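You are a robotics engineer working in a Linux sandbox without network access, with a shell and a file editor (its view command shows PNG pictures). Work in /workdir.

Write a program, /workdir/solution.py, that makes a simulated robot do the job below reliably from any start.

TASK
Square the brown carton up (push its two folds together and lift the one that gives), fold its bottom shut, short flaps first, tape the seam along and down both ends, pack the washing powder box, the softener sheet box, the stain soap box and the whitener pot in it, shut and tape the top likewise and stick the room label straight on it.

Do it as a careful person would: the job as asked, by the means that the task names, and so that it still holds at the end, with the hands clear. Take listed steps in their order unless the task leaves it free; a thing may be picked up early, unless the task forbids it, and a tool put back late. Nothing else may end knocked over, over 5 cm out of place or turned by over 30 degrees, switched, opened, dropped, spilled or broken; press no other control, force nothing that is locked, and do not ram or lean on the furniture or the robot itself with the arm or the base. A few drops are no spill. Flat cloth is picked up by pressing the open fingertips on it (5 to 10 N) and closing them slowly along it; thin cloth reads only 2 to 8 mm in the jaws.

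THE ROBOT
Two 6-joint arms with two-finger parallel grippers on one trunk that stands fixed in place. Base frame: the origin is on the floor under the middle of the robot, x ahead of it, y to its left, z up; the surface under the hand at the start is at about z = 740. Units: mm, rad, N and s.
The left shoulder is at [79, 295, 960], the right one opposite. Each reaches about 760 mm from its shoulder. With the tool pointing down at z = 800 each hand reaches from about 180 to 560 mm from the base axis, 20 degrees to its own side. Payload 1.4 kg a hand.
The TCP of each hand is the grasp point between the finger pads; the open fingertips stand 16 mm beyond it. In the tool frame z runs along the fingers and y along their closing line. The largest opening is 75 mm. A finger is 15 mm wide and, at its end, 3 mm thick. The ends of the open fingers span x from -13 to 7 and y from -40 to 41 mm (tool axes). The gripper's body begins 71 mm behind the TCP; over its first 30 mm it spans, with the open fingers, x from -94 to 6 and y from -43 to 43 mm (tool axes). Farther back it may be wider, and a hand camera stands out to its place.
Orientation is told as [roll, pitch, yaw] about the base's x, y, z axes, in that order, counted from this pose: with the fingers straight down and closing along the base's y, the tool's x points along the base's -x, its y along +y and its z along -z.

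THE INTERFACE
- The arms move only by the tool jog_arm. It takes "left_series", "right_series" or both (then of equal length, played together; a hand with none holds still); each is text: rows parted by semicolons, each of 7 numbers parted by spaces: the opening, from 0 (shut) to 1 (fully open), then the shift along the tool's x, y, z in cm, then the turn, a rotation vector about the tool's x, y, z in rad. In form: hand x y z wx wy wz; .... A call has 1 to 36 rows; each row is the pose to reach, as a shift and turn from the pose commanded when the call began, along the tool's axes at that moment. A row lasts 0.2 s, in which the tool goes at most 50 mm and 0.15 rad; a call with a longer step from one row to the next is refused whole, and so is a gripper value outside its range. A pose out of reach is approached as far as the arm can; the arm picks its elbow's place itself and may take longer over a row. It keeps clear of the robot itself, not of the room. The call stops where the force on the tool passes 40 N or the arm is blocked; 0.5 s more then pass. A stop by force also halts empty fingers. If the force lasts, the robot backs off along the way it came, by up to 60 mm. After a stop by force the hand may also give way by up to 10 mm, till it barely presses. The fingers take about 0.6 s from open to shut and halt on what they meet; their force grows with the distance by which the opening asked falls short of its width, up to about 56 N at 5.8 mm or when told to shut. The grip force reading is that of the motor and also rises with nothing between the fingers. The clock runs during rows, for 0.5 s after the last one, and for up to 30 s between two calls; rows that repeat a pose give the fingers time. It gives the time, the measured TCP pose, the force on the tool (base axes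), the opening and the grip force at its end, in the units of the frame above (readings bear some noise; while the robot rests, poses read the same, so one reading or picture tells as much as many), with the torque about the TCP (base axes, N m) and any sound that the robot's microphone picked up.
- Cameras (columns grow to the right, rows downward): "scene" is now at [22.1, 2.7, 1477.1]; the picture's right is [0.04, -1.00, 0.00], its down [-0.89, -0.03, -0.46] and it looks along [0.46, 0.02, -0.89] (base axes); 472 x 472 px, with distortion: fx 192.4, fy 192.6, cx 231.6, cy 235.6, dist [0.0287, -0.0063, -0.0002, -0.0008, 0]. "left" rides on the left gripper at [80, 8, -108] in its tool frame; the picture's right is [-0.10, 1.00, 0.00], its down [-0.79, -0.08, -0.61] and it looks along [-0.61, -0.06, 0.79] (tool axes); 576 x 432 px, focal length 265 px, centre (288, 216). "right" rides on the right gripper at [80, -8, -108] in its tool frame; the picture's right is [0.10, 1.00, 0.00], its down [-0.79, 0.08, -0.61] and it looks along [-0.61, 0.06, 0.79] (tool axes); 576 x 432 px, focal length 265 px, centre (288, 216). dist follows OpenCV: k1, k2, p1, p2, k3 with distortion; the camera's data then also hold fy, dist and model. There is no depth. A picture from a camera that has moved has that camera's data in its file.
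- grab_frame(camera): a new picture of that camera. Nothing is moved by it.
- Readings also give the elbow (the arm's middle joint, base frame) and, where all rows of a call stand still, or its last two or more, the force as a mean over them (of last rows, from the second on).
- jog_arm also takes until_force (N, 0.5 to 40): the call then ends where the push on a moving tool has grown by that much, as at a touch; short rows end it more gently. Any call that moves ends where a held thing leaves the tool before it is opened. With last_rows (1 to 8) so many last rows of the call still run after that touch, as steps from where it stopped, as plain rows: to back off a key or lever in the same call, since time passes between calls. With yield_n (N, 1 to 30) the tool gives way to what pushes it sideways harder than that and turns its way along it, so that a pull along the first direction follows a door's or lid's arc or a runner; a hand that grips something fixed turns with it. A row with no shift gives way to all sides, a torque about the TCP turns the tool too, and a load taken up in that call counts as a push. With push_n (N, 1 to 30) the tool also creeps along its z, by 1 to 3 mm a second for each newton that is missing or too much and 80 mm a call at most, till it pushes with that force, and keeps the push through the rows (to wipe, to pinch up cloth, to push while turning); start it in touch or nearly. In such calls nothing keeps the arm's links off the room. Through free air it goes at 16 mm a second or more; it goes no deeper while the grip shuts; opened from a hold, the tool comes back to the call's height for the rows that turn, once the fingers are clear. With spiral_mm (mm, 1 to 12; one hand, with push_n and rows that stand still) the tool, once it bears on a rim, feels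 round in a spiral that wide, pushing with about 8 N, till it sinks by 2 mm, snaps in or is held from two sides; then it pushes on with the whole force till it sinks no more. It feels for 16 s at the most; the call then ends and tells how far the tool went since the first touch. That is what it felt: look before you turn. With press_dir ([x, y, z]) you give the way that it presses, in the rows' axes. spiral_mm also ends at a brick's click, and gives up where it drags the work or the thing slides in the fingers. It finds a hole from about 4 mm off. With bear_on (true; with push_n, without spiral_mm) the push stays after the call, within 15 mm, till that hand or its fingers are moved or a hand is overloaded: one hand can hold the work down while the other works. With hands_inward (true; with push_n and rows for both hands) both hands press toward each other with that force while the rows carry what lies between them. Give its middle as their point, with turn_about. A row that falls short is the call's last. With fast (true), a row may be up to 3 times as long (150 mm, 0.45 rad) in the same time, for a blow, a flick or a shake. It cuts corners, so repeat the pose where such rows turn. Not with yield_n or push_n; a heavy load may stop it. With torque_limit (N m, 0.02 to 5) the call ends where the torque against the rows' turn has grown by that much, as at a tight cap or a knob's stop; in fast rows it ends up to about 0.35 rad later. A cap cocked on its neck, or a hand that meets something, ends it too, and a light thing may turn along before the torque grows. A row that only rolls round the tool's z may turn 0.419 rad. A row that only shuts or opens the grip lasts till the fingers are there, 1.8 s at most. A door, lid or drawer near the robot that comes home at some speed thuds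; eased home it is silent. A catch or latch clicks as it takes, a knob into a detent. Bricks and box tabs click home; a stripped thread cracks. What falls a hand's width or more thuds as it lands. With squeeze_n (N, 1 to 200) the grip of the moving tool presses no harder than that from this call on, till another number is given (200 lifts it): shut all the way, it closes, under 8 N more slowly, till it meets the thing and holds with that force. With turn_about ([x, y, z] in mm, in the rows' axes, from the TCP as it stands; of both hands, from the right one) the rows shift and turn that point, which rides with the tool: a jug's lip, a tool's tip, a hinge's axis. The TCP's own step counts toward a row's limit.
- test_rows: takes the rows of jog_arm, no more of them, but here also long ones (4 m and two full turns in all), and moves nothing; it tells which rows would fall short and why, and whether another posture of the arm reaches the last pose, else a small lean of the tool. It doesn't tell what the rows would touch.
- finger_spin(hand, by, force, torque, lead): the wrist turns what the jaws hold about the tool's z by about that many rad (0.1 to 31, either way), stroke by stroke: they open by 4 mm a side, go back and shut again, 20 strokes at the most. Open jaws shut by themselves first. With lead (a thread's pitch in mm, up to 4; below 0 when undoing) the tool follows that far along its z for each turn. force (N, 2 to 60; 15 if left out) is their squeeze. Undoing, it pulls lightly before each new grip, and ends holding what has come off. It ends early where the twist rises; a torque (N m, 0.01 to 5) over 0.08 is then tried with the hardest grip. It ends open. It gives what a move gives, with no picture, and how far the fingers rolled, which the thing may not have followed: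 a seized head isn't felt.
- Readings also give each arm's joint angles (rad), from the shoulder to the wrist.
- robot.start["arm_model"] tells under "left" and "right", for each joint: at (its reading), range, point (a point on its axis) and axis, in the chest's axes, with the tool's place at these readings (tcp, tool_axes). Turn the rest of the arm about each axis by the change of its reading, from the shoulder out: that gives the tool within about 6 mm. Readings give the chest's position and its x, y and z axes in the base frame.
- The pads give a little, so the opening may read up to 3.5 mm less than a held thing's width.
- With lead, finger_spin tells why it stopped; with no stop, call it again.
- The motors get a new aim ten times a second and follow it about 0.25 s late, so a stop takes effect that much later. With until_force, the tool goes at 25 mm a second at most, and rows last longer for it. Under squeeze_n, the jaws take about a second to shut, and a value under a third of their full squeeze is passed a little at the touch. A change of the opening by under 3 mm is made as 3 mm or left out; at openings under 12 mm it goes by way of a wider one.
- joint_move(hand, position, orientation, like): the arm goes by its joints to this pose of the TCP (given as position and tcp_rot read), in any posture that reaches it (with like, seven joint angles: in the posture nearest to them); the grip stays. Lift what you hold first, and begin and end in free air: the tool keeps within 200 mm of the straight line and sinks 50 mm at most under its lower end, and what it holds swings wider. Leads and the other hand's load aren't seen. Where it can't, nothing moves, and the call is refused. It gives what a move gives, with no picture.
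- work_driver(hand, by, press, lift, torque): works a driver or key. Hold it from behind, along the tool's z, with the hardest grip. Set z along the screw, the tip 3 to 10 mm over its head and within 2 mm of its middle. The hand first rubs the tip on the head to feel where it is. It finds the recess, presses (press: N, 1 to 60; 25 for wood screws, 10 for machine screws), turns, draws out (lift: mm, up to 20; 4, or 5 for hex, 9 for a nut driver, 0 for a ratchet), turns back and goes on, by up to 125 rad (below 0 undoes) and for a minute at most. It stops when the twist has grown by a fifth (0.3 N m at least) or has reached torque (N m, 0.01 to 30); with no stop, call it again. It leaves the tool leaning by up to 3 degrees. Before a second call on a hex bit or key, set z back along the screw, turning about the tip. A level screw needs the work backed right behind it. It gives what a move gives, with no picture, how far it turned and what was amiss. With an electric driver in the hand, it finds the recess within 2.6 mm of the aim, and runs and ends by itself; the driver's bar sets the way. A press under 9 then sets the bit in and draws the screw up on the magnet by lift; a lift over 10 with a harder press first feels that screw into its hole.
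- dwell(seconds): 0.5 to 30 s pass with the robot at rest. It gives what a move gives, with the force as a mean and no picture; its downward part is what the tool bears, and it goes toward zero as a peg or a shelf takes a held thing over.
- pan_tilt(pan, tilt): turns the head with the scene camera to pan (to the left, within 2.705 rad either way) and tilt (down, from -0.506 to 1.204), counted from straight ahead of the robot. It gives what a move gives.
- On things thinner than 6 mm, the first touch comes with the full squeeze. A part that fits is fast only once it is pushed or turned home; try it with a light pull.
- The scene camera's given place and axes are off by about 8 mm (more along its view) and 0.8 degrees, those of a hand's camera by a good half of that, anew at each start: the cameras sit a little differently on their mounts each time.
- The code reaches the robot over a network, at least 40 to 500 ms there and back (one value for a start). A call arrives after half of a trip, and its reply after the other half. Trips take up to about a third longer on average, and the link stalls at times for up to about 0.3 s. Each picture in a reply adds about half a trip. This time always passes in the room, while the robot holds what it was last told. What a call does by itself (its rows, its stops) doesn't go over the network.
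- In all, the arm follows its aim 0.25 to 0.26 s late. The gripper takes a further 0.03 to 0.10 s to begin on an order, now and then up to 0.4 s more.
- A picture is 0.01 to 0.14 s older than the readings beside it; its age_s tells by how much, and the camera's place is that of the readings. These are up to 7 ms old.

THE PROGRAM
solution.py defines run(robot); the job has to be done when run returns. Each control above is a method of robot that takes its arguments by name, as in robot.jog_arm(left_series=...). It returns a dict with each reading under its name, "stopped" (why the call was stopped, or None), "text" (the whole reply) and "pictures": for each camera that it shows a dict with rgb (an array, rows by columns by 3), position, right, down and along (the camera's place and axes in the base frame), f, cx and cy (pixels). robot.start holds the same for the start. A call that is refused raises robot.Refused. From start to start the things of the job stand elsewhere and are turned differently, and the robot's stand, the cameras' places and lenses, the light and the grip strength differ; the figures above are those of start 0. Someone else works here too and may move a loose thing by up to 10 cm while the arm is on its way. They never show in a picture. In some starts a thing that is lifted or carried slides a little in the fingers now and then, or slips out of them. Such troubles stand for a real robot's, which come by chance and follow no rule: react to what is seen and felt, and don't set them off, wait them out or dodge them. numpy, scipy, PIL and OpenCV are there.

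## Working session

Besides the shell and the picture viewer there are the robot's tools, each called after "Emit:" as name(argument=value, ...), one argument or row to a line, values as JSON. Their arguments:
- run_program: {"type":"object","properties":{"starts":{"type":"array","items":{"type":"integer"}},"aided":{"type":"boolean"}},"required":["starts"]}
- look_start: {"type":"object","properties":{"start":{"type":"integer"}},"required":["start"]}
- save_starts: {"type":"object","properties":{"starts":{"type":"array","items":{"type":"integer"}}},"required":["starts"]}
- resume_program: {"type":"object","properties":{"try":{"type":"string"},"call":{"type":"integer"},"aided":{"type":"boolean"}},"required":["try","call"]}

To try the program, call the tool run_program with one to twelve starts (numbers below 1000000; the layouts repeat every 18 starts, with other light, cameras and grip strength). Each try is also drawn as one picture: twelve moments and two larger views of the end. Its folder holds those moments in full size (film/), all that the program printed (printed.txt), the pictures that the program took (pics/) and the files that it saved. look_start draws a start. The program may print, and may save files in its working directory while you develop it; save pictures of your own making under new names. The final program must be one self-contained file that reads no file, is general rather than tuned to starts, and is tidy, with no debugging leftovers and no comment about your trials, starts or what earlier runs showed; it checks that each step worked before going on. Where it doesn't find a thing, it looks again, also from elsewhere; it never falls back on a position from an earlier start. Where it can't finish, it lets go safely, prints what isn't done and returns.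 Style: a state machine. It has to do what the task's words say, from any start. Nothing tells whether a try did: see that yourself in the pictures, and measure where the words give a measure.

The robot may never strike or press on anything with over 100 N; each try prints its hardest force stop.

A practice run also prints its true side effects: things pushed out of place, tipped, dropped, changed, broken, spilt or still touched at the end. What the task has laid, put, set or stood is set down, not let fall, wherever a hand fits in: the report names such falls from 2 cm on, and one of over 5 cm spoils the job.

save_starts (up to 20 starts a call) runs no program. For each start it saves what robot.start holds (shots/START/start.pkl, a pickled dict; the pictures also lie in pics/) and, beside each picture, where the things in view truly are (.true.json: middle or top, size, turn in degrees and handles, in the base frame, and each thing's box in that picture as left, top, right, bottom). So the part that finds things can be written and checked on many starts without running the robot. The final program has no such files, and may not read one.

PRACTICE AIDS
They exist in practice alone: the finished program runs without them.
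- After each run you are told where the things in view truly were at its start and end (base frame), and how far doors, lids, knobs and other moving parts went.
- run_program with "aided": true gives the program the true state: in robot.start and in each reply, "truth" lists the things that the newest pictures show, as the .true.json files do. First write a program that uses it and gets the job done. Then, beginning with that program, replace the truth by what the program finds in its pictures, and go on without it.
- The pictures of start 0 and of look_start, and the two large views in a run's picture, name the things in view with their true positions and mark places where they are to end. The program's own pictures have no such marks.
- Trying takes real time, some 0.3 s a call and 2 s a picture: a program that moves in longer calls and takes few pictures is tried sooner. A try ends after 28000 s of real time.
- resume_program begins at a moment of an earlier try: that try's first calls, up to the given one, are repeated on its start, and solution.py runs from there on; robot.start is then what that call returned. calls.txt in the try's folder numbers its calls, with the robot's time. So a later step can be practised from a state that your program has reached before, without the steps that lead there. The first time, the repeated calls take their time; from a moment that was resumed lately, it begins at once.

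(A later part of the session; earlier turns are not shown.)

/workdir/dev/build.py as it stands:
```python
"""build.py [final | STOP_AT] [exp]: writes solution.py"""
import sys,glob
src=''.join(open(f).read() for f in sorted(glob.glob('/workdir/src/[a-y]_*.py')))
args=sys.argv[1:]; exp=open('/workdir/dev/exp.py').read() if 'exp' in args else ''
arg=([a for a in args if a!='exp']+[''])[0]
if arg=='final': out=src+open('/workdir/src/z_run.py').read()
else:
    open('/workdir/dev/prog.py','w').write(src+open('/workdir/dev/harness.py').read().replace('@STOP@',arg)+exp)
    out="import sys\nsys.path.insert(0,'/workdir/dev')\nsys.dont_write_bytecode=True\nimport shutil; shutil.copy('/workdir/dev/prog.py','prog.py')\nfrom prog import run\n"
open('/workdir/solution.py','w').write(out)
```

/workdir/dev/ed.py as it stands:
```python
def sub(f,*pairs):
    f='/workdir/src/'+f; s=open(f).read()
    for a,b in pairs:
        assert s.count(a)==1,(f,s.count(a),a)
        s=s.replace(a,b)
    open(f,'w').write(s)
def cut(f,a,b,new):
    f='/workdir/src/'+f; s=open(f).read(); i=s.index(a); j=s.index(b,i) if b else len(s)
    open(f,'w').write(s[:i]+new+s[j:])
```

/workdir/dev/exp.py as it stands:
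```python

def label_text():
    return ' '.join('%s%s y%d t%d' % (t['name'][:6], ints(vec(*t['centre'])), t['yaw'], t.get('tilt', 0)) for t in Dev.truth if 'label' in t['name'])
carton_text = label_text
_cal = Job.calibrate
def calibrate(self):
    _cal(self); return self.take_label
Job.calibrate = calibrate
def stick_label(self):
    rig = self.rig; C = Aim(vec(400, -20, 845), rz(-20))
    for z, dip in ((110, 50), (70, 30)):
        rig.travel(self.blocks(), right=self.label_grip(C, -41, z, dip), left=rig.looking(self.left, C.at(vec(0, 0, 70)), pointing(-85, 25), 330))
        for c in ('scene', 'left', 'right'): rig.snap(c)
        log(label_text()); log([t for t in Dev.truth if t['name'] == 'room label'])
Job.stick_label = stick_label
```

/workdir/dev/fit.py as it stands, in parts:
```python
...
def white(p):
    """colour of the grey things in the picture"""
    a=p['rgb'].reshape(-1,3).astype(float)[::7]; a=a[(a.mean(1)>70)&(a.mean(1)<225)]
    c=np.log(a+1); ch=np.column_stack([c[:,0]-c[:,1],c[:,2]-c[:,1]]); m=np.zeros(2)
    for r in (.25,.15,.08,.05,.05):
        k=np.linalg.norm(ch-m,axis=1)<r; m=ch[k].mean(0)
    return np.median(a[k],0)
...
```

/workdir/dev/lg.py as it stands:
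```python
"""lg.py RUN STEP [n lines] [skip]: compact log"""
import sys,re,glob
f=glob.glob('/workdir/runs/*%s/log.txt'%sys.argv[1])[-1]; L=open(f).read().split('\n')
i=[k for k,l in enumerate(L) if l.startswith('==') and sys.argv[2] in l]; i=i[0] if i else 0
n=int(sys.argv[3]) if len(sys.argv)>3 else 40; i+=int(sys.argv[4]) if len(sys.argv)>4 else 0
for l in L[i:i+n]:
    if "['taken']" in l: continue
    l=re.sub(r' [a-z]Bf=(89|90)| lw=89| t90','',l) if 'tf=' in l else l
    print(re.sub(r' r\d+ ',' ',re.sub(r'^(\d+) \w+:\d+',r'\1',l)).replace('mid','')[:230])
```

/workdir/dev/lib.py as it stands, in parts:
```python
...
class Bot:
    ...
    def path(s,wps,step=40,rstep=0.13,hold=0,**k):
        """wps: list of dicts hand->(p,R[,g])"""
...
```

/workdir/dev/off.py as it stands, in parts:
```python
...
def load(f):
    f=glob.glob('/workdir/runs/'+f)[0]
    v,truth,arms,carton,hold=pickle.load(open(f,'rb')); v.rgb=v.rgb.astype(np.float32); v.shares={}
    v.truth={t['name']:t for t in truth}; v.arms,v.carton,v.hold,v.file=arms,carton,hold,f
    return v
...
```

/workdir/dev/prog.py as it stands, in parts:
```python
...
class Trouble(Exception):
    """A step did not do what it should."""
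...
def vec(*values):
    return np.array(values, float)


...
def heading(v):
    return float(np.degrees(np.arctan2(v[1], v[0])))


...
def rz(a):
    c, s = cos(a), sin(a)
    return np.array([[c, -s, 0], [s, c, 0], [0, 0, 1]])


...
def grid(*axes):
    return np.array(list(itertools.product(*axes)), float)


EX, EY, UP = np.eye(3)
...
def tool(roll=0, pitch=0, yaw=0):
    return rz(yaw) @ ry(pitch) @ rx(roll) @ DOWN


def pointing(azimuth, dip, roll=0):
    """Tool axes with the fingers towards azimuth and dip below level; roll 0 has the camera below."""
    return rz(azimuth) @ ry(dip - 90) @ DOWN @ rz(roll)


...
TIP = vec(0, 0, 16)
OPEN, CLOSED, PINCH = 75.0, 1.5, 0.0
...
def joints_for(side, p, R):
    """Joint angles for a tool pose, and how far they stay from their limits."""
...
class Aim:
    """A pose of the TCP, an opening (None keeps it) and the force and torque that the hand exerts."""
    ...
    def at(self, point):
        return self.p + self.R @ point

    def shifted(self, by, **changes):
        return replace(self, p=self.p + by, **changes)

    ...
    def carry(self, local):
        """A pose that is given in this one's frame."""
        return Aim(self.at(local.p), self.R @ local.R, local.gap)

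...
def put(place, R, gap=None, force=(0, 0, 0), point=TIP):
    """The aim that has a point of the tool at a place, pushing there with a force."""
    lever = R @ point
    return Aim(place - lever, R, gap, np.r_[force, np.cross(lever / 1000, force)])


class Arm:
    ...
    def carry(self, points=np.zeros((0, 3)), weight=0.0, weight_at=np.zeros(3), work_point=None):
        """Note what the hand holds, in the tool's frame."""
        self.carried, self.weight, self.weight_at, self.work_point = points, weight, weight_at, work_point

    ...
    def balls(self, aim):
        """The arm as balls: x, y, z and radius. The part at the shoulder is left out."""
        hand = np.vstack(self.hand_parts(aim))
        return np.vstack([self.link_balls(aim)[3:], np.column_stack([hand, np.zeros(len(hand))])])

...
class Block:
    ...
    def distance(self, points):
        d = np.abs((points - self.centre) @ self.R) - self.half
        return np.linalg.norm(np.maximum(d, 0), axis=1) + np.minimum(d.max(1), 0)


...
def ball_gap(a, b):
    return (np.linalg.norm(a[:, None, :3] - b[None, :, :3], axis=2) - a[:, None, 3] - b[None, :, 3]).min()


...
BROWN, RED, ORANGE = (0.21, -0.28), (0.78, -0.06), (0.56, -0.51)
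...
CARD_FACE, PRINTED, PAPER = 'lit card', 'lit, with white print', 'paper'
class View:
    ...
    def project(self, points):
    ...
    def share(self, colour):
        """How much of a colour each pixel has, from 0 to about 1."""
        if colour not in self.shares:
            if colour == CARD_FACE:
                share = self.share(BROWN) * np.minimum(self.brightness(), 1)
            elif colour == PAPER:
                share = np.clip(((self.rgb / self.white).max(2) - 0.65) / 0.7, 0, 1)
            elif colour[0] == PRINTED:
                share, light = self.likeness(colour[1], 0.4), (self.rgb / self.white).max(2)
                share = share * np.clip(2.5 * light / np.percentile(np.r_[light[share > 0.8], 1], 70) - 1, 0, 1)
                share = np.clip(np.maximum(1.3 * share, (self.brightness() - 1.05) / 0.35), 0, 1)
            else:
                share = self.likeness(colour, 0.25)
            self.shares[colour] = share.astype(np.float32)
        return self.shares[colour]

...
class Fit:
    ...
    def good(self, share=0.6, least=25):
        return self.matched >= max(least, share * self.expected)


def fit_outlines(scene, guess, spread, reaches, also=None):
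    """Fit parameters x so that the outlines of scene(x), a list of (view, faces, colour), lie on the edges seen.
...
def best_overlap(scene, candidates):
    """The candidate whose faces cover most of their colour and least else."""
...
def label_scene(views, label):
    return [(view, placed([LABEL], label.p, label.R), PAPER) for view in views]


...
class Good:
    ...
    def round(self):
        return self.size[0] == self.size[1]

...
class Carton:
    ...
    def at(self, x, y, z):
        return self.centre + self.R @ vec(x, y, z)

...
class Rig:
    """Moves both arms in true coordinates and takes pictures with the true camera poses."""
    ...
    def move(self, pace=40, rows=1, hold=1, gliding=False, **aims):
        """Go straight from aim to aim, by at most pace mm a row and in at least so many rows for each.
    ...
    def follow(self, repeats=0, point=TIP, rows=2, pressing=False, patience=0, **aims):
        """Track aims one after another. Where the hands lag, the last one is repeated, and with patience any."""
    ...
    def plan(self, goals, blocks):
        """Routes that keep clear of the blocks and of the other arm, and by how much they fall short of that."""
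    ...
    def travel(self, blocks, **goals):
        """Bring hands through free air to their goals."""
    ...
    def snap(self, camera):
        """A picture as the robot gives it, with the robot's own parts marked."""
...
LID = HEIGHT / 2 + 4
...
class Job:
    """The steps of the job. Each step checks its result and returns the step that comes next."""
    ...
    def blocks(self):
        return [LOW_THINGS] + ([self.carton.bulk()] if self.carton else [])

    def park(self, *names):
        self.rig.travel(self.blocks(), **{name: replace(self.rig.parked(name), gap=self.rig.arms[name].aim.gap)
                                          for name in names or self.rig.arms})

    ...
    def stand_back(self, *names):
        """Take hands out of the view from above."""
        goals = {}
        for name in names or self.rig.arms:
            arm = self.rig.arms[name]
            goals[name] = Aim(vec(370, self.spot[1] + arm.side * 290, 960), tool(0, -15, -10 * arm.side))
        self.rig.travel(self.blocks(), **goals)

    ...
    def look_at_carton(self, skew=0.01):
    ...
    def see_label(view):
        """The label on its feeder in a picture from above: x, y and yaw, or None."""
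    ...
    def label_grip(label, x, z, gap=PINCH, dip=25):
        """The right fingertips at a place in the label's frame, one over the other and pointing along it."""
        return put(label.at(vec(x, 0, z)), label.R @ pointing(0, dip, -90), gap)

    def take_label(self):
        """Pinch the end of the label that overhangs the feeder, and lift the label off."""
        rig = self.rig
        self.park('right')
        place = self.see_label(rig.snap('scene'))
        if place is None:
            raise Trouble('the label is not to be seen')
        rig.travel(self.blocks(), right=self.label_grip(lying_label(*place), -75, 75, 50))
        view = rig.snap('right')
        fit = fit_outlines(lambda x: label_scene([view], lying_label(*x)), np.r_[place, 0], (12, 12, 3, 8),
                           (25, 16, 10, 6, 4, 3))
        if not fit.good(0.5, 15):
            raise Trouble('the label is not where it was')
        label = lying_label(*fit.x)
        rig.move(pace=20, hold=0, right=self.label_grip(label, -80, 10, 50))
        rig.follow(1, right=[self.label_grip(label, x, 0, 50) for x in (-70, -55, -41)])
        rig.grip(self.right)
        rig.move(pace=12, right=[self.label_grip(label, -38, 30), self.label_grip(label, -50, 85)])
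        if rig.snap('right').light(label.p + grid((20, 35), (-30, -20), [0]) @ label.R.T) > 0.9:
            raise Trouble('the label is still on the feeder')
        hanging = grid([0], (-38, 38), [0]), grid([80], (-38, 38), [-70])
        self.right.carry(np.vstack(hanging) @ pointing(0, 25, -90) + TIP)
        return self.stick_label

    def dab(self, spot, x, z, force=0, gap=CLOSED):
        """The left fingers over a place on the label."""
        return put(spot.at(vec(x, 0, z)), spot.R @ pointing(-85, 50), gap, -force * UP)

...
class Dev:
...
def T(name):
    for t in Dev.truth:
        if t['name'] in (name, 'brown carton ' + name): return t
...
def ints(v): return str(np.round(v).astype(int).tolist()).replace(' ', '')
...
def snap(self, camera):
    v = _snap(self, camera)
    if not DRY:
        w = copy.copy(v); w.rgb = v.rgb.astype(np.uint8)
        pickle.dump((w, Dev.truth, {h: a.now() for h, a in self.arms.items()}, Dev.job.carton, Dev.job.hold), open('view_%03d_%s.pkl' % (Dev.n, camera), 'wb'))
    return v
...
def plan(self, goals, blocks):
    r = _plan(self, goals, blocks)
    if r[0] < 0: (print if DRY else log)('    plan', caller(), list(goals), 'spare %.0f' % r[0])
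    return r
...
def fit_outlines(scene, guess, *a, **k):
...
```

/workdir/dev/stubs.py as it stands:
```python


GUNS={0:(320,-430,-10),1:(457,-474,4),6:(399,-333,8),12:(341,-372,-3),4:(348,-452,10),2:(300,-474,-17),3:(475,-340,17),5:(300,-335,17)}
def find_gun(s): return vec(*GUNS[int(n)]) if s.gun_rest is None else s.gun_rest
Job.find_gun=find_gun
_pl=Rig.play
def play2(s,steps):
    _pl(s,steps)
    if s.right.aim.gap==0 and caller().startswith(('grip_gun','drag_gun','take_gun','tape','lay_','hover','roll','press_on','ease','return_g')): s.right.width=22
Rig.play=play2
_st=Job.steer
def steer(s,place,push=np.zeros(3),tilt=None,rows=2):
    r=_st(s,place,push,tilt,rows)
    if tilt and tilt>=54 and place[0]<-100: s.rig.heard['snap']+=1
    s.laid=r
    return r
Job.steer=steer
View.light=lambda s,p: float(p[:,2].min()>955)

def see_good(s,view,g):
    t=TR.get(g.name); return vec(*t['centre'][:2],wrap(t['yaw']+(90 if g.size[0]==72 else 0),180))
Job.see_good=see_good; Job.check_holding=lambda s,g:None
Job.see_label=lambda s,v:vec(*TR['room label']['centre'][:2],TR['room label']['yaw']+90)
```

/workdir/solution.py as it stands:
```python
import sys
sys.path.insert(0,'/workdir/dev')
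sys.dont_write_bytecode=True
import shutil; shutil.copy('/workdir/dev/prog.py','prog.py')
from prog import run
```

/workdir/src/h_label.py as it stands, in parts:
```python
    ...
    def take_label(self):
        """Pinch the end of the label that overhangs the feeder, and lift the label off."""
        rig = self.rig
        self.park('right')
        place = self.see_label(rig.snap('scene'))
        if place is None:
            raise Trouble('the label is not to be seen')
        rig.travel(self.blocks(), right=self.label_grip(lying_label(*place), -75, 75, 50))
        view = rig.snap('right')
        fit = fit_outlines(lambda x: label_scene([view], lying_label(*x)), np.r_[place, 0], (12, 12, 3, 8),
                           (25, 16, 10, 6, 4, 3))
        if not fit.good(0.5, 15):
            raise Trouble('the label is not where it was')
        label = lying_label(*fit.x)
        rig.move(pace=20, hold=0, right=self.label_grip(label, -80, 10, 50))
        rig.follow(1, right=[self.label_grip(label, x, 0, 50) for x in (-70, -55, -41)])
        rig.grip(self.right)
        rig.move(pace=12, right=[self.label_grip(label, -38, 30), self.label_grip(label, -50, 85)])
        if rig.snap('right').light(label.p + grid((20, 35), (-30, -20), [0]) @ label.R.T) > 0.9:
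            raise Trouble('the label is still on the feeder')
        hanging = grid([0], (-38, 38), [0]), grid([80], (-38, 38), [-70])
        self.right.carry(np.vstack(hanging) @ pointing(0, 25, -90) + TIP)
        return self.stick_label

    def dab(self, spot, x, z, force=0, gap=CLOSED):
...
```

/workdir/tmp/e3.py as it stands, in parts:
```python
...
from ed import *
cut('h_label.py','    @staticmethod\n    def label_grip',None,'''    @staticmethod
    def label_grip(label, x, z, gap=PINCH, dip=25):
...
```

```bash
cd /workdir && python dev/lg.py 116_start1 tip_over 26; ls runs/120_start16 | grep view_ | tail -8
```

```text
== 247 tip_over clock 469
   fit see_carto:1275 [-0.7 -4.9  0.7 -0. ] 99 / 153 (401,-42,864) bBf=90 fBf=90 lBf=92 lw=88 rBf=94
   seen [401. -45. 863.] yaw 2.2 corner 89.4 [90,90,90,90] 
250 l[340,94,927] e[-1,0,-4] w1 F6 r[351,-188,927] e[-1,0,-4] w1 F3 (401,-42,864) bBf=90 fBf=90 lBf=92 lw=88 rBf=94
251 l[336,65,850] e[-5,1,-11] w1 F4 r[339,-156,856] e[-12,2,-5] w1 F4 (401,-42,864) bBf=90 fBf=90 lBf=92 lw=88 rBf=94
252 l[342,44,861] e[0,0,0] w1 F5 r[346,-138,860] e[-4,0,-1] w1 F5 (401,-42,864) bBf=90 fBf=90 lBf=92 lw=88 rBf=94
253 l[344,44,860] e[1,0,-1] w1 F6 r[353,-138,863] e[1,0,1] w1 F5 (401,-42,864) bBf=90 fBf=90 lBf=92 lw=88 rBf=94
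254 l[342,32,863] e[0,-2,1] w1 F7 r[344,-126,862] e[-5,2,1] w1 F7 (402,-40,864) bBf=90 fBf=90 lBf=92 lw=88 rBf=94
255 l[341,32,891] e[-2,-2,1] w1 F7 r[347,-126,886] e[-5,2,-4] w1 F8 (401,-39,881) bBf=90 fBf=90 lBf=92 lw=88 rBf=94
256 l[341,32,922] e[-3,-2,1] w1 F7 r[352,-127,921] e[-1,1,-2] w1 F6 (397,-38,897) bBf=90 fBf=90 lBf=92 lw=88 rBf=94
257 l[343,32,943] e[-2,-2,3] w1 F5 r[350,-127,940] e[-1,1,-3] w1 F6 (387,-38,905) bBf=90 fBf=90 lBf=92 lw=88 rBf=93
258 l[342,32,961] e[-3,-2,2] w1 F6 r[349,-127,960] e[-1,1,-3] w1 F5 (345,-42,898) bBf=90 fBf=90 lBf=92 lw=88 rBf=93
259 l[324,43,958] e[-3,-2,0] w1 F7 r[312,-115,960] e[-6,1,-4] w1 F7 (326,-33,898) bBf=90 fBf=90 lBf=91 lw=88 rBf=93
260 l[297,44,956] e[-2,-1,4] w1 F7 r[290,-114,956] e[-2,2,0] w1 F5 (290,-29,855) bBf=90 fBf=90 lBf=91 lw=88 rBf=93
261 l[310,44,944] e[-2,-2,4] w1 F7 r[302,-114,947] e[-2,2,3] w1 F7 (297,-29,853) bBf=90 fBf=90 lBf=91 lw=88 rBf=93
262 l[342,43,943] e[-3,-3,7] w1 F6 r[336,-114,945] e[0,2,7] w1 F8 (317,-28,858) bBf=90 fBf=90 lBf=91 lw=88 rBf=93
263 l[374,43,934] e[-3,-3,7] w1 F7 r[367,-115,935] e[0,1,7] w1 F8 (335,-26,861) bBf=90 fBf=90 lBf=91 lw=88 rBf=92
264 l[407,43,921] e[0,-3,7] w1 F7 r[399,-115,921] e[2,1,7] w1 F8 (355,-25,861) bBf=90 fBf=90 lBf=91 lw=88 rBf=92
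265 l[431,43,897] e[-2,-3,0] w1 F7 r[423,-116,899] e[0,0,3] w1 F8 (366,-23,854) bBf=90 fBf=90 lBf=91 lw=88 rBf=92
266 l[431,51,904] e[-1,0,-4] w1 F8 r[425,-120,903] e[2,0,-5] w1 F5 (436,-28,792) bBf=90 fBf=90 lBf=91 lw=88 rBf=91
267 l[437,116,916] e[1,0,-2] w1 F5 r[424,-188,914] e[4,-2,-4] w1 F5 (435,-28,790) bBf=90 fBf=90 lBf=91 lw=88 rBf=91
   fit see_carto:1275 [17.3  3.8 -2.7 -0. ] 50 / 98 (435,-27,790) y-5 t90 bBf=90 fBf=90 lw=88
   seen [447.3 -31.2 853.3] yaw -5.7 corner 90.0 [0,0,0,0] 
TROUBLE the carton did not turn over
view_581_right.pkl
view_591_right.pkl
view_593_left.pkl
view_596_left.pkl
view_598_left.pkl
view_600_left.pkl
view_606_scene.pkl
view_626_scene.pkl
```

```bash
cd /workdir && for r in 116_start9 116_start16 116_start4; do python dev/lg.py $r tip_over 17 5 | sed -E 's/ [a-zA-Z]+f=[0-9]+//g; s/ lw=[0-9]+//' | head -14; echo; done; ls runs/116_start1/film
```

```text
253 l[318,68,846] e[-5,2,-15] w0 F3 r[322,-153,857] e[-9,2,-4] w2 F3 (380,-50,864) y-178 t90
254 l[319,49,847] e[-5,2,-14] w0 F7 r[324,-135,860] e[-6,1,-1] w2 F4 (380,-50,864) y-178 t90
255 l[327,47,862] e[0,1,-7] w0 F5 r[335,-135,862] e[2,0,0] w2 F5 (380,-50,864) y-178 t90
256 l[324,36,863] e[-1,1,-6] w0 F7 r[326,-126,861] e[-4,-1,0] w2 F8 (381,-48,864) y-179 t90
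257 l[325,36,896] e[0,1,-1] w0 F8 r[331,-126,890] e[-1,0,-1] w2 F8 (381,-46,883) y-177 t91
258 l[325,36,924] e[0,1,0] w0 F8 r[334,-126,920] e[3,0,-1] w2 F6 (376,-45,898) y-176 t91
259 l[325,37,939] e[0,2,-3] w0 F10 r[330,-125,940] e[1,0,-2] w2 F9 (367,-47,906) y-178 t89
260 l[325,37,960] e[1,2,-3] w0 F9 r[330,-125,960] e[1,0,-3] w2 F7 (340,-48,907) y-179 t89
261 l[326,45,960] e[3,1,-4] w0 F6 r[312,-116,961] e[-3,0,-2] w2 F9 (331,-41,907) y173 t89
262 l[292,46,951] e[-2,1,-5] w0 F9 r[287,-116,953] e[-1,0,-2] w2 F8 (300,-40,897) y176 t89
263 l[309,45,942] e[-1,1,-5] w0 F7 r[302,-116,941] e[-1,0,-4] w2 F7 (313,-39,887) y178 t90
264 l[345,45,941] e[1,0,-3] w0 F7 r[334,-116,938] e[-2,0,-5] w2 F9 (346,-39,885) y179 t91
265 l[376,46,933] e[2,1,-3] w0 F7 r[367,-116,933] e[0,1,-4] w2 F8 (372,-40,878) y176 t90
266 l[404,45,921] e[1,1,-3] w0 F7 r[396,-116,923] e[0,1,-1] w2 F7 (394,-40,866) y168 t89

256 l[345,77,851] e[-7,1,-10] w1 F3 r[329,-147,855] e[-12,0,-6] w2 F3 (397,-39,864)
257 l[350,56,859] e[-1,1,-2] w1 F6 r[337,-128,860] e[-5,-1,-1] w2 F5 (397,-39,864)
258 l[353,55,860] e[2,1,-3] w1 F6 r[347,-126,863] e[2,-1,2] w2 F6 (397,-39,864)
259 l[353,46,864] e[4,1,1] w1 F7 r[339,-117,862] e[-3,-1,2] w2 F9 (399,-36,864)
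260 l[351,47,890] e[3,2,-1] w1 F8 r[343,-117,889] e[-2,-1,-1] w2 F7 (397,-34,880)
261 l[349,46,919] e[1,2,-3] w1 F7 r[346,-117,921] e[2,-1,0] w2 F7 (393,-32,896)
262 l[350,46,942] e[2,1,-1] w1 F8 r[343,-117,940] e[1,-1,0] w2 F7 (382,-32,904)
263 l[351,46,957] e[3,1,-5] w1 F8 r[342,-117,959] e[1,-1,-2] w2 F7 (354,-32,904)
264 l[324,47,962] e[1,1,-3] w1 F8 r[316,-116,959] e[1,-1,-3] w2 F9 (326,-30,905)
265 l[295,46,952] e[1,1,-4] w1 F9 r[287,-116,952] e[1,0,-2] w2 F9 (297,-32,897)
266 l[308,45,940] e[-1,0,-5] w1 F7 r[301,-116,940] e[1,-1,-4] w2 F9 (310,-31,885)
267 l[344,46,940] e[1,0,-4] w1 F8 r[335,-116,942] e[1,0,-2] w2 F8 (342,-31,885)
268 l[374,46,932] e[1,1,-5] w1 F7 r[366,-116,932] e[1,0,-3] w2 F8 (367,-29,875)
269 l[406,46,920] e[2,1,-5] w1 F8 r[394,-115,919] e[0,0,-4] w2 F8 (390,-28,863)

245 l[343,67,858] e[0,0,-3] w2 F3 r[325,-152,858] e[-6,2,-3] w2 F4 (393,-53,864) y179 t90
246 l[341,48,861] e[-1,0,0] w2 F7 r[327,-133,860] e[-5,1,-1] w2 F5 (393,-53,864) y179 t90
247 l[344,48,860] e[1,0,-1] w2 F6 r[337,-133,863] e[2,1,1] w2 F4 (393,-53,864) y179 t90
248 l[344,40,862] e[2,2,0] w2 F10 r[329,-126,861] e[-3,-1,1] w2 F10 (395,-52,864) y178 t90
249 l[343,41,888] e[3,3,-4] w2 F8 r[332,-125,889] e[-2,0,-1] w2 F7 (394,-50,880) y179 t91
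250 l[344,41,920] e[4,4,-4] w2 F9 r[334,-125,922] e[0,0,0] w2 F7 (390,-49,898) y179 t92
251 l[343,41,939] e[4,4,-5] w2 F9 r[334,-126,940] e[0,0,-1] w2 F7 (381,-48,906) y180 t93
252 l[342,42,959] e[3,4,-7] w2 F9 r[333,-126,961] e[1,0,-1] w2 F8 (352,-46,907) y-175 t94
253 l[325,48,962] e[4,2,-5] w3 F7 r[315,-118,958] e[-1,-1,-4] w2 F9 (334,-37,907) y-169 t97
254 l[294,50,951] e[2,4,-7] w3 F10 r[286,-117,953] e[-2,0,-2] w2 F8 (303,-37,898) y-173 t94
255 l[309,49,940] e[2,3,-9] w2 F8 r[301,-117,943] e[-2,1,-2] w2 F9 (318,-38,887) y-175 t94
256 l[344,49,941] e[4,3,-6] w2 F8 r[335,-117,941] e[-1,0,-1] w2 F9 (352,-37,888) y-171 t95
257 l[375,49,933] e[4,3,-6] w3 F8 r[366,-117,933] e[-1,0,-1] w2 F9 (378,-37,879) y-167 t95
258 l[405,50,921] e[4,4,-5] w2 F8 r[397,-117,922] e[0,0,1] w2 F8 (401,-37,866) y-152 t94

00_0s.png
01_40s.png
02_68s.png
03_106s.png
04_125s.png
05_166s.png
06_197s.png
07_275s.png
08_313s.png
09_420s.png
10_473s.png
11_506s.png
```

```bash
cd /workdir && cat tmp/pre.py; python - <<'E'
import sys; sys.path.insert(0,'dev')
from ed import *
cut('h_label.py',"    def dab(self, spot","",'''    def label_spot(self):
        """Where the label belongs: along the seam on the top, as far to the left as it fits."""
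        return Aim(self.carton.at(0, 26, LID - 4), self.carton.R)

    def stick_label(self):
        """Lay the label on the carton from its free end on, and hold it there while the right hand lets go."""
        rig, spot = self.rig, self.label_spot()

        def holding(z, force=0):
            return put(spot.at(vec(22, 0, z)), spot.R @ pointing(-85, 50), CLOSED, -force * UP)

        rig.travel(self.blocks(), right=self.label_grip(spot, -15, 105, dip=30))
        self.right.carry()
        rig.follow(1, right=[self.label_grip(spot, -15, 85, dip=30)])
        rig.follow(right=[self.label_grip(spot, x, z, dip=30) for x, z in
                          ((-15, 72), (-18, 60), (-26, 46), (-34, 32), (-40, 18), (-43, 6))], rows=3)
        rig.travel(self.blocks(), left=holding(50))
        rig.follow(left=[holding(15), holding(0, 8)], pressing=True)
        rig.move(rows=4, right=self.label_grip(spot, -43, 10, 14, 30))
        rig.move(pace=10, right=self.label_grip(spot, -80, 16, 14, 30))
        rig.move(left=holding(50), hold=0)
        self.stand_back('left')
        rig.move(right=self.label_grip(spot, -85, 90, 14, 30), hold=0)
        self.park('right')
        return self.press_label

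    def see_stuck_label(self):
        """The label on the carton as seen from above, and by how much it is askew."""
        view, spot = self.rig.snap('scene'), self.label_spot()

        def lying(x):
            return spot.carry(Aim(vec(x[0], x[1], 0), rz(x[2])))

        def scene(x):
            return label_scene([view], lying(x))

        guess = best_overlap(scene, grid(range(-50, 51, 10), range(-50, 31, 10), range(-40, 41, 8)))
        fit = fit_outlines(scene, guess, (8, 8, 6), (3, 3, 3))
        if not fit.good(0.4, 6):
            raise Trouble('the label is not on the carton')
        return lying(fit.x), fit.x[2]

    def press_label(self):
        """Press the label down from its middle to both ends."""
        rig = self.rig
        label, _ = self.see_stuck_label()
        carton = self.carton

        def dab(x, z, force=0):
            return put(label.at(vec(x, 0, z)), carton.R @ tool(0, -10), 44, -force * UP)

        rig.travel(self.blocks(), left=dab(0, 60))
        for x in (0, 22, 44, -22, -44):
            rig.follow(left=[dab(x, 22)])
            rig.follow(left=[dab(x, 0, 6)], rows=3, pressing=True)
            rig.move(left=dab(x, 22), hold=0)
        rig.move(left=dab(x, 70), hold=0)
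        self.park()
        self.look_at_carton()
        if abs(self.see_stuck_label()[1]) > 10:
            print('The label is not straight.')
        return None
''')
sub('h_label.py',("""        place = self.see_label(rig.snap('scene'))
""","""        place = self.see_label(self.look_at_carton())
"""))
E
python dev/build.py; python - <<'E'
import sys,pickle,os; sys.path.insert(0,'/workdir/dev'); os.chdir('/tmp')
import prog; from prog import *
prog.LOG=sys.stdout
for f in ('view_606_scene','view_626_scene'):
    v,truth,hands,carton,hold=pickle.load(open('/workdir/runs/120_start16/%s.pkl'%f,'rb')); v.rgb=v.rgb.astype(np.float32); v.shares={}
    Dev.truth=truth
    j=Job.__new__(Job); j.carton=carton; j.packed=[1]
    class R: snap=lambda s,c:v
    j.rig=R(); Dev.job=j; Dev.step='label'; prog.goods_text=lambda:''
    j.look_at_carton(); print(j.see_stuck_label())
E
```

```text
import os,sys; os.environ['DRY']='1'; sys.dont_write_bytecode=True; sys.path.insert(0,'/workdir/dev')
from prog import *
import pickle
st=pickle.load(open('/workdir/shots/0/start.pkl','rb'))
class R_: start=st
job=Job(R_()); r=job.right; l=job.left; rig=job.rig
BOARD=Block(vec(550,-60,740)+ry(40)@vec(40,0,160),ry(40),vec(40,270,170))
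def ik(arm,a): return joints_for(arm.side,a.p,a.R)[1]
def clr(arm,a,blocks):
    B=arm.balls(a); return min((b.distance(B[:,:3])-B[:,3]).min() for b in blocks)
   fit see_carto:1275 [-2.9  2.3  0.1  0. ] 106 / 144 mid(379,-27,790) y-20 t90 room l[387,-7,840] y-110 t0 [839,840]
   seen [379.8 -27.9 792. ] yaw -19.6 corner 90.0 [90,90,90,90] 
   fit see_stuck:2061 [-54.1 -21.   15.2] 2 / 16 mid(379,-27,790) y-20 t90 room l[387,-7,840] y-110 t0 [839,840]Traceback (most recent call last):
  File "<stdin>", line 10, in <module>
  File "/workdir/dev/prog.py", line 2063, in see_stuck_label
    raise Trouble('the label is not on the carton')
prog.Trouble: the label is not on the carton
```

```bash
cd /workdir && python - <<'E'
import sys,pickle,os; sys.path.insert(0,'/workdir/dev'); os.chdir('/tmp')
import prog; from prog import *
v,truth,hands,carton,hold=pickle.load(open('/workdir/runs/120_start16/view_626_scene.pkl','rb')); v.rgb=v.rgb.astype(np.float32); v.shares={}
c=v.project(carton.at(0,0,50))[0].astype(int); s=np.s_[c[1]-50:c[1]+50,c[0]-50:c[0]+50]
g=lambda a:np.dstack([np.clip(a[s]*200,0,255)]*3)
im=np.hstack([v.rgb[s][...,::-1],g(v.share(PAPER)),g(v.share(BROWN)),g((v.rgb/v.white).min(2)*.7)]).astype(np.uint8)
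cv2.imwrite('/workdir/tmp/a.png',cv2.resize(im,None,fx=3,fy=3,interpolation=cv2.INTER_NEAREST))
for p in ((0,26),(-30,26),(45,26),(0,-50),(-90,0),(-90,-50)):
    q=v.project(carton.at(*p,48))[0].astype(int); print(p,np.round(v.rgb[q[1],q[0]]/v.white,2).tolist())
E
```

```text
(0, 26) [1.4900000095367432, 1.3799999952316284, 1.3200000524520874]
(-30, 26) [1.4900000095367432, 1.3899999856948853, 1.3200000524520874]
(45, 26) [0.9900000095367432, 1.3899999856948853, 1.340000033378601]
(0, -50) [1.2799999713897705, 1.0299999713897705, 0.7699999809265137]
(-90, 0) [1.350000023841858, 0.949999988079071, 0.5699999928474426]
(-90, -50) [1.25, 1.0099999904632568, 0.7599999904632568]
```

View /workdir/tmp/a.png

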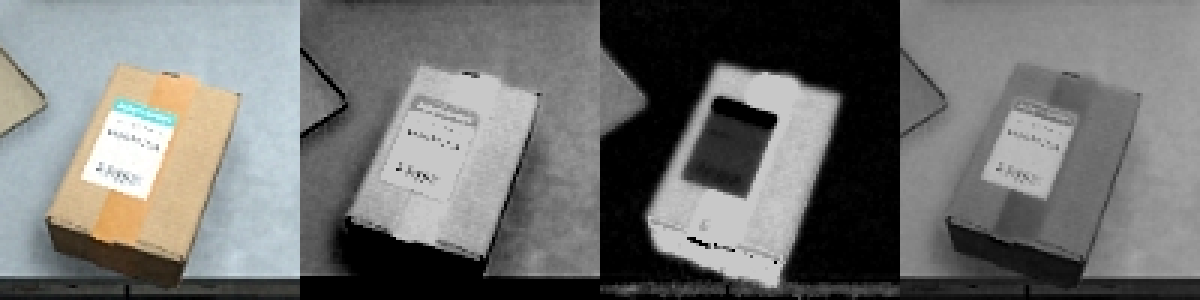

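```bash
cd /workdir && python - <<'E'
import sys; sys.path.insert(0,'dev')
from ed import *
sub('b_see.py',("np.clip(((self.rgb / self.white).max(2) - 0.65) / 0.7, 0, 1)","np.clip((self.rgb[..., 2] / self.white[2] - 0.65) / 0.7, 0, 1)"))
E
python dev/build.py; python - <<'E'
import sys,pickle,os,glob; sys.path.insert(0,'/workdir/dev'); os.chdir('/tmp')
import prog; from prog import *
prog.LOG=open('/dev/null','w')
def load(f):
    v,truth,hands,carton,hold=pickle.load(open(f,'rb')); v.rgb=v.rgb.astype(np.float32); v.shares={}; Dev.truth=truth; return v,carton
v,carton=load('/workdir/runs/120_start16/view_606_scene.pkl')
j=Job.__new__(Job); j.carton=carton; j.packed=[1]
class R: snap=lambda s,c:v
j.rig=R(); Dev.job=j; prog.goods_text=lambda:''
j.look_at_carton(); l,a=j.see_stuck_label(); print(l.p,heading(l.R[:,0]),a)
done=set()
for d in sorted(glob.glob('/workdir/runs/*'))[::-1]:
    s=d.split('start')[-1]
    fs=sorted(glob.glob(d+'/view_03*_scene.pkl'))
    if s in done or not fs: continue
    try: v,_=load(fs[0])
    except Exception as e: continue
    t=T('room label')
    if not t: continue
    done.add(s); x=Job.see_label(v); print(s,None if x is None else x-np.r_[t['centre'][:2],t['yaw']+90],end='; ')
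E
```

```text
[390.6  -6.2 840. ] -20.16581718488974 -0.5513673611920066
16 [ 19.2 -16.5   0.8]; 1 [21.4 -8.2 -3.5]; 7 [-8.8 19.  -3.1]; 13 [ 3.8 10.2 -1.3]; 
```

```bash
cd /workdir && for s in 0 5; do FROM=take_label python dev/dry2.py $s 2>&1 | tail -8 | cut -c1-400; done
```

```text
    plan take_uppe:1288 ['right'] spare -2
    stick_lab:2041 arms 50
    stick_lab:2042 arms 45
    stick_lab:2043 arms 51
    press_lab:2077 l ik 0.02@1/2 [0.64, 1.18, 0.38, 1.41, 1.63, 0.37]
    press_lab:2078 l ik 0.06@0/3 [0.64, 1.15, 0.48, 1.35, 1.63, 0.37]
    press_lab:2079 l ik 0.02@0/1 [0.64, 1.18, 0.38, 1.41, 1.63, 0.37]
get_ready@0 calibrate@6 place_flat@40 open_carton@49 stand_up@75 square_up@82 fold_short_flaps@92 fold_long_flaps@127 take_gun@140 tape_far_end@158 tape_seam@177 tape_near_end@203 lay_gun_down@221 tip_over@227 turn_upright@248 bend_near_flap_out@255 pick_good@272 stow_good@282 pick_good@294 stow_good@301 pick_good@313 stow_good@320 pick_good@332 stow_good@339 shut_top@351 fold_short_top_flaps@359 
    plan take_uppe:1288 ['right'] spare -2
    plan stick_lab:2035 ['right'] spare -22
stick_label: no free way for the right hand
TROUBLE 521 stick_label no free way for the right hand  
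get_ready@0 calibrate@6 place_flat@38 open_carton@46 stand_up@72 square_up@79 fold_short_flaps@89 fold_long_flaps@124 take_gun@137 tape_far_end@155 tape_seam@174 tape_near_end@200 lay_gun_down@218 tip_over@224 turn_upright@245 bend_near_flap_out@252 pick_good@269 stow_good@280 pick_good@292 stow_good@299 pick_good@311 stow_good@318 pick_good@330 stow_good@337 shut_top@350 fold_short_top_flaps@358 
```

```bash
cd /workdir && cat > tmp/why.py <<'E'
# appended to the dry run: explains a failed plan
_tr=Rig.travel
def travel(s,blocks,**goals):
    sp,routes=s.plan(goals,blocks)
    if sp<-8 and len(goals)==1:
        for h,way in routes.items():
            arm=s.arms[h]; o=s.arms['left' if h=='right' else 'right']
            for a in [arm.aim]+way:
                B=arm.balls(a); print(ints(a.p),'ik%.2f'%joints_for(arm.side,a.p,a.R)[1],[int((b.distance(B[:,:3])-B[:,3]).min()) for b in s.fixed+blocks],int(ball_gap(B,o.balls(o.aim))))
    _tr(s,blocks,**goals)
Rig.travel=travel
E
sed -i 's#^os.chdir(./tmp.); run(rb)#if os.environ.get("WHY"): exec(open("/workdir/tmp/why.py").read())\nos.chdir("/tmp"); run(rb)#' dev/dry2.py; WHY=1 FROM=take_label python dev/dry2.py 5 2>&1 | grep -v '@' | tail -22 | cut -c1-200
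```

```text
[495,-60,1046] ik0.55 [136, 188, 117, 127, 105] 147
[483,-49,1051] ik0.52 [135, 182, 129, 134, 108] 136
[471,-39,1057] ik0.48 [135, 175, 141, 141, 113] 128
[458,-28,1063] ik0.45 [134, 168, 154, 149, 121] 120
[445,-19,1069] ik0.41 [134, 160, 167, 158, 129] 113
[431,-9,1076] ik0.38 [133, 153, 180, 167, 139] 106
[418,0,1082] ik0.34 [133, 145, 195, 177, 149] 99
[404,9,1089] ik0.30 [132, 137, 209, 187, 159] 95
[398,15,1086] ik0.31 [132, 134, 212, 186, 158] 91
[400,17,1073] ik0.37 [132, 134, 202, 173, 145] 87
[401,19,1060] ik0.42 [132, 134, 193, 160, 131] 82
[402,21,1047] ik0.48 [132, 134, 183, 146, 118] 79
[402,22,1033] ik0.53 [132, 134, 174, 133, 105] 78
[402,22,1020] ik0.53 [132, 134, 166, 119, 91] 78
[402,21,1006] ik0.53 [132, 134, 157, 106, 78] 78
[401,20,993] ik0.53 [132, 134, 149, 92, 64] 82
[400,18,979] ik0.53 [132, 134, 141, 79, 51] 85
[399,16,966] ik0.53 [132, 134, 134, 66, 38] 88
[397,13,953] ik0.53 [132, 134, 127, 53, 24] 92
    plan stick_lab:2035 ['right'] spare -22
stick_label: no free way for the right hand
TROUBLE 521 stick_label no free way for the right hand  
```

```bash
cd /workdir && WHY=1 FROM=take_label python dev/dry2.py 5 2>&1 | grep -v '@' | tail -42 | head -16 | cut -c1-200; python - <<'E'
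import json,glob
for n in (0,1,2,3,4,5,6,12):
    TR={t['name']:t for f in glob.glob(f'/workdir/shots/{n}/pics/*true.json') for t in json.load(open(f))['things']}
    print(n,TR['room label']['centre'],TR['room label']['yaw'],[ (k,t['centre'],t['size']) for k,t in TR.items() if 'board' in k or 'card' in k][:1])
E
```

```text
[642,-352,1028] ik0.39 [145, 261, 7, 117, 256] 491
[641,-335,1024] ik0.43 [144, 259, 5, 111, 246] 473
[640,-318,1022] ik0.48 [144, 256, -2, 106, 236] 455
[637,-301,1019] ik0.52 [144, 253, -10, 101, 228] 437
[634,-284,1017] ik0.57 [143, 251, -8, 97, 221] 418
[630,-268,1016] ik0.61 [143, 248, -5, 94, 216] 400
[625,-252,1015] ik0.66 [142, 245, 0, 91, 207] 381
[620,-236,1014] ik0.70 [142, 242, 4, 89, 196] 363
[613,-220,1014] ik0.75 [141, 238, 10, 88, 186] 344
[606,-205,1014] ik0.79 [141, 235, 17, 88, 176] 325
[599,-190,1015] ik0.84 [141, 232, 24, 88, 166] 307
[590,-175,1016] ik0.87 [140, 228, 32, 89, 156] 289
[582,-161,1018] ik0.84 [140, 225, 41, 91, 146] 271
[572,-147,1020] ik0.80 [139, 221, 49, 93, 137] 253
[562,-133,1022] ik0.77 [139, 217, 57, 96, 128] 236
[552,-120,1025] ik0.73 [138, 213, 66, 99, 120] 220
0 [550.0, -365.0, 815.0] -108.0 []
1 [680.0, -435.0, 815.0] -94.0 []
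2 [631.0, -426.0, 815.0] -95.0 []
3 [620.0, -360.0, 815.0] -88.0 []
4 [580.0, -457.0, 815.0] -79.0 []
5 [691.0, -411.0, 815.0] -71.0 []
6 [658.0, -393.0, 815.0] -113.0 []
12 [576.0, -403.0, 815.0] -82.0 []
```

```bash
cd /workdir && python - <<'E'
import sys; sys.path.insert(0,'dev')
from ed import *
sub('h_label.py',("""pointing(0, 25, -90) + TIP)
""","""pointing(0, 25, -90) + TIP)
        rig.travel(self.blocks(), right=self.right.aim.shifted(vec(460 - self.right.aim.p[0], 0, 40)))
"""),("carton.R @ tool(0, -10), 44","carton.R @ tool(0, -18), 44"))
E
python dev/build.py; for s in 0 1 2 3 4 5 6 12; do (FROM=take_label python dev/dry2.py $s 2>&1 | grep -v -E 'take_uppe|arms [45]' | sed -E 's/^get_ready.*end@/end@/' | cut -c1-200 | sed "s/^/$s /" ) & if [ $((s%2)) = 1 ]; then wait; fi; done; wait
```

```text
1 end@561 clock 1053 real 12  
0 end@562 clock 1059 real 12  
3     take_labe:2022 r room -7 g-B
3 end@559 clock 1044 real 12  
2 end@560 clock 1067 real 12  
4 end@563 clock 1067 real 12  
5     take_labe:2022 r ik 0.04@13/15 [-0.52, 0.03, 2.49, -0.33, 0.82, -2.02]
5     stick_lab:2036 r ik 0.04@0/45 [-0.52, -0.01, 2.44, -0.24, 0.82, -2.02]
5 end@562 clock 1061 real 13  
6     take_labe:2015 r room 9 f-B
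6     take_labe:2015 r room 0 f-B
6     take_labe:2016 r room 7 f-B
6 end@558 clock 1040 real 12  
12 end@562 clock 1063 real 13  
```

Emit:
run_program(
  starts=[18,20,21,23,24,25,26,28,29,30,31,32],
  aided=true,
)

```text
start 18: the program ran to its end; ended at 449 s after 236 calls; force stops 0; side effects: kit carton front bottom is still touched; kit gun is still touched; picture: runs/121_start18/film.png
truly, at the start (base frame, mm): brown carton middle [308.0, -19.0, 742.0], turned -90.0 degrees; washing powder box middle [401.0, 391.0, 760.0], turned 145.0 degrees; brown carton inside top [266.0, -19.0, 818.0], turned -90.0 degrees; softener sheet box middle [352.0, 321.0, 757.0], turned 145.0 degrees; stain soap box middle [335.0, 222.0, 757.0], turned 145.0 degrees; whitener pot middle [264.0, 271.0, 764.0], turned 145.0 degrees; room label middle [550.0, -365.0, 815.0], turned -108.0 degrees; brown carton front bottom flap middle [222.0, -18.0, 742.0], turned to 0.0 degrees (shut 90.0, open 0.0); brown carton left bottom flap middle [226.0, 17.0, 748.0], turned to 0.0 degrees (shut 90.0, open 0.0); brown carton left wall middle [308.0, 16.0, 748.0], turned to 2.0 degrees (shut 90.0, open 0.0); brown carton back bottom flap middle [221.0, -168.0, 751.0], turned to 0.0 degrees (shut 90.0, open 0.0); brown carton back wall middle [307.0, -169.0, 751.0], turned to 178.0 degrees (shut 90.0, open 0.0); goods tray middle [350.0, 319.0, 746.0], turned 145.0 degrees; brown carton left top flap middle [391.0, 16.0, 748.0], turned to 0.0 degrees (shut 90.0, open 0.0); brown carton front top flap middle [395.0, -19.0, 742.0], turned to 0.0 degrees (shut 90.0, open 0.0); brown carton back top flap middle [394.0, -169.0, 751.0], turned to 0.0 degrees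 (shut 90.0, open 0.0)
truly, at the end (base frame, mm): brown carton middle [385.0, 30.0, 864.0], turned -177.0 degrees; washing powder box middle [401.0, 391.0, 760.0], turned 145.0 degrees; brown carton inside top [389.0, -47.0, 906.0], turned -177.0 degrees; softener sheet box middle [352.0, 321.0, 757.0], turned 145.0 degrees; stain soap box middle [335.0, 222.0, 757.0], turned 145.0 degrees; whitener pot middle [264.0, 271.0, 764.0], turned 145.0 degrees; room label middle [550.0, -365.0, 815.0], turned -108.0 degrees; brown carton left bottom flap middle [460.0, -41.0, 908.0], turned to 90.1 degrees (shut 90.0, open 0.0); brown carton front bottom flap middle [387.0, -8.0, 912.0], turned to 90.3 degrees (shut 90.0, open 0.0); red tape gun middle [206.0, -56.0, 1038.0], turned -9.0 degrees; brown carton back bottom flap middle [385.0, -86.0, 912.0], turned to 90.3 degrees (shut 90.0, open 0.0); brown carton left wall middle [498.0, -41.0, 864.0], turned to 87.4 degrees (shut 90.0, open 0.0); brown carton back wall middle [387.0, -124.0, 864.0], turned to 92.6 degrees (shut 90.0, open 0.0); brown carton right bottom flap middle [313.0, -53.0, 907.0], turned to 91.2 degrees (shut 90.0, open 0.0); brown carton left top flap middle [498.0, -41.0, 782.0], turned to 0.0 degrees (shut 90.0, open 0.0); brown carton front top flap middle [385.0, 31.0, 778.0], turned to -1.4 degrees (shut 90.0, open 0.0)
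truly, parts that move: brown carton front bottom flap turns from 90 (shut) to 0 (open) degrees: 0 at the start, -12.8 to 90.4 on the way, 90.3 at the end; brown carton left bottom flap turns from 90 (shut) to 0 (open) degrees: 0 at the start, -18.3 to 150.5 on the way, 90.1 at the end; brown carton left wall turns from 90 (shut) to 0 (open) degrees: 2 at the start, 2 to 135 on the way, 87.4 at the end; brown carton back bottom flap turns from 90 (shut) to 0 (open) degrees: 0 at the start, -2 to 90.3 on the way, 90.3 at the end; brown carton back wall turns from 90 (shut) to 0 (open) degrees: 178 at the start, 45 to 178 on the way, 92.6 at the end; brown carton left top flap turns from 90 (shut) to 0 (open) degrees: 0 at the start, 0 to 0 on the way, 0 at the end; brown carton front top flap turns from 90 (shut) to 0 (open) degrees: 0 at the start, -1.4 to 2 on the way, -1.4 at the end; brown carton back top flap turns from 90 (shut) to 0 (open) degrees: 0 at the start, 0 to 2.8 on the way, 0.7 at the end
tape_near_end: the tape tore
TROUBLE 236 tape_near_end the tape tore mid(386,-47,864) y-177 t90 bBf=90 fBf=90 lBf=90 lw=87 rBf=91
get_ready@0 calibrate@6 place_flat@41 open_carton@50 stand_up@74 square_up@81 fold_short_flaps@91 fold_long_flaps@137 take_gun@153 tape_far_end@177 tape_seam@198 tape_near_end@227 end@236 clock 449 real 588 mid(386,-47,864) y-177 t90 bBf=90 fBf=90 lBf=90 lw=87 rBf=91

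start 20: the program ran to its end; ended at 458 s after 250 calls; force stops 0; side effects: kit carton front bottom is still touched; kit gun is still touched; picture: runs/121_start20/film.png
truly, at the start (base frame, mm): brown carton middle [336.0, -58.0, 742.0], turned -65.0 degrees; washing powder box middle [423.0, 281.0, 760.0], turned 121.0 degrees; brown carton inside top [298.0, -75.0, 818.0], turned -65.0 degrees; softener sheet box middle [350.0, 237.0, 757.0], turned 121.0 degrees; stain soap box middle [294.0, 154.0, 757.0], turned 121.0 degrees; whitener pot middle [250.0, 227.0, 764.0], turned 121.0 degrees; room label middle [631.0, -426.0, 815.0], turned -95.0 degrees; goods tray middle [347.0, 236.0, 746.0], turned 121.0 degrees; brown carton left bottom flap middle [247.0, -60.0, 748.0], turned to 0.0 degrees (shut 90.0, open 0.0); brown carton front bottom flap middle [258.0, -94.0, 742.0], turned to 0.0 degrees (shut 90.0, open 0.0); brown carton left wall middle [321.0, -26.0, 748.0], turned to 2.0 degrees (shut 90.0, open 0.0); brown carton left top flap middle [396.0, 9.0, 748.0], turned to 0.0 degrees (shut 90.0, open 0.0); brown carton back bottom flap middle [321.0, -230.0, 751.0], turned to 0.0 degrees (shut 90.0, open 0.0); brown carton front top flap middle [414.0, -22.0, 742.0], turned to 0.0 degrees (shut 90.0, open 0.0); brown carton back wall middle [399.0, -194.0, 751.0], turned to 178.0 degrees (shut 90.0, open 0.0); brown carton back top flap middle [477.0, -158.0, 751.0], turned to 0.0 degrees (shut 90.0, open 0.0)
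truly, at the end (base frame, mm): washing powder box middle [424.0, 284.0, 760.0], turned 121.0 degrees; softener sheet box middle [352.0, 240.0, 757.0], turned 121.0 degrees; stain soap box middle [296.0, 157.0, 757.0], turned 121.0 degrees; whitener pot middle [251.0, 230.0, 764.0], turned 121.0 degrees; room label middle [631.0, -426.0, 815.0], turned -95.0 degrees; brown carton left bottom flap middle [450.0, -49.0, 905.0], turned to 94.9 degrees (shut 90.0, open 0.0); brown carton front bottom flap middle [381.0, -11.0, 912.0], turned to 90.5 degrees (shut 90.0, open 0.0); brown carton back bottom flap middle [372.0, -88.0, 912.0], turned to 90.4 degrees (shut 90.0, open 0.0); red tape gun middle [204.0, -37.0, 1034.0], turned -12.0 degrees; brown carton left wall middle [488.0, -52.0, 864.0], turned to 87.4 degrees (shut 90.0, open 0.0); brown carton back wall middle [371.0, -126.0, 864.0], turned to 92.6 degrees (shut 90.0, open 0.0); brown carton right bottom flap middle [303.0, -49.0, 905.0], turned to 95.2 degrees (shut 90.0, open 0.0); brown carton left top flap middle [488.0, -52.0, 781.0], turned to 0.0 degrees (shut 90.0, open 0.0); brown carton front top flap middle [382.0, 29.0, 778.0], turned to -2.3 degrees (shut 90.0, open 0.0); brown carton right wall middle [265.0, -46.0, 864.0], turned to 87.4 degrees (shut 90.0, open 0.0); brown carton back top flap middle [372.0, -123.0, 778.0], turned to 4.1 degrees (shut 90.0, open 0.0)
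truly, parts that move: brown carton left bottom flap turns from 90 (shut) to 0 (open) degrees: 0 at the start, -18.7 to 158.3 on the way, 94.9 at the end; brown carton front bottom flap turns from 90 (shut) to 0 (open) degrees: 0 at the start, -16.5 to 90.5 on the way, 90.5 at the end; brown carton left wall turns from 90 (shut) to 0 (open) degrees: 2 at the start, 2 to 135 on the way, 87.4 at the end; brown carton left top flap turns from 90 (shut) to 0 (open) degrees: 0 at the start, 0 to 0 on the way, 0 at the end; brown carton back bottom flap turns from 90 (shut) to 0 (open) degrees: 0 at the start, -3 to 90.5 on the way, 90.4 at the end; brown carton front top flap turns from 90 (shut) to 0 (open) degrees: 0 at the start, -3.1 to 2.4 on the way, -2.3 at the end; brown carton back wall turns from 90 (shut) to 0 (open) degrees: 178 at the start, 45 to 178 on the way, 92.6 at the end; brown carton back top flap turns from 90 (shut) to 0 (open) degrees: 0 at the start, 0 to 4.1 on the way, 4.1 at the end
take_gun: the gun slipped out of the hand
tape_near_end: the tape tore
TROUBLE 250 tape_near_end the tape tore mid(376,-49,864) y179 t90 bBf=90 fBf=90 lBf=94 lw=87 rBf=95
get_ready@0 calibrate@5 place_flat@39 open_carton@56 stand_up@80 square_up@87 fold_short_flaps@97 fold_long_flaps@140 take_gun@154 retake_gun@178 take_gun@180 tape_far_end@192 tape_seam@212 tape_near_end@242 end@250 clock 458 real 591 mid(376,-49,864) y179 t90 bBf=90 fBf=90 lBf=94 lw=87 rBf=95

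start 21: the program ran to its end; ended at 127 s after 51 calls; force stops 0; side effects: kit gun is still touched; picture: runs/121_start21/film.png
truly, at the start (base frame, mm): brown carton middle [377.0, -31.0, 742.0], turned -86.0 degrees; washing powder box middle [410.0, 239.0, 760.0], turned 102.0 degrees; brown carton inside top [335.0, -33.0, 818.0], turned -86.0 degrees; softener sheet box middle [327.0, 221.0, 757.0], turned 102.0 degrees; stain soap box middle [247.0, 159.0, 757.0], turned 102.0 degrees; whitener pot middle [229.0, 243.0, 764.0], turned 102.0 degrees; room label middle [620.0, -360.0, 815.0], turned -88.0 degrees; goods tray middle [324.0, 220.0, 746.0], turned 102.0 degrees; brown carton front bottom flap middle [291.0, -36.0, 742.0], turned to 0.0 degrees (shut 90.0, open 0.0); brown carton left bottom flap middle [293.0, -1.0, 748.0], turned to 0.0 degrees (shut 90.0, open 0.0); brown carton left wall middle [375.0, 4.0, 748.0], turned to 2.0 degrees (shut 90.0, open 0.0); brown carton back bottom flap middle [300.0, -186.0, 751.0], turned to 0.0 degrees (shut 90.0, open 0.0); brown carton back wall middle [386.0, -180.0, 751.0], turned to 178.0 degrees (shut 90.0, open 0.0); brown carton front top flap middle [463.0, -25.0, 742.0], turned to 0.0 degrees (shut 90.0, open 0.0); brown carton left top flap middle [457.0, 9.0, 748.0], turned to 0.0 degrees (shut 90.0, open 0.0); brown carton back top flap middle [473.0, -175.0, 751.0], turned to 0.0 degrees (shut 90.0, open 0.0)
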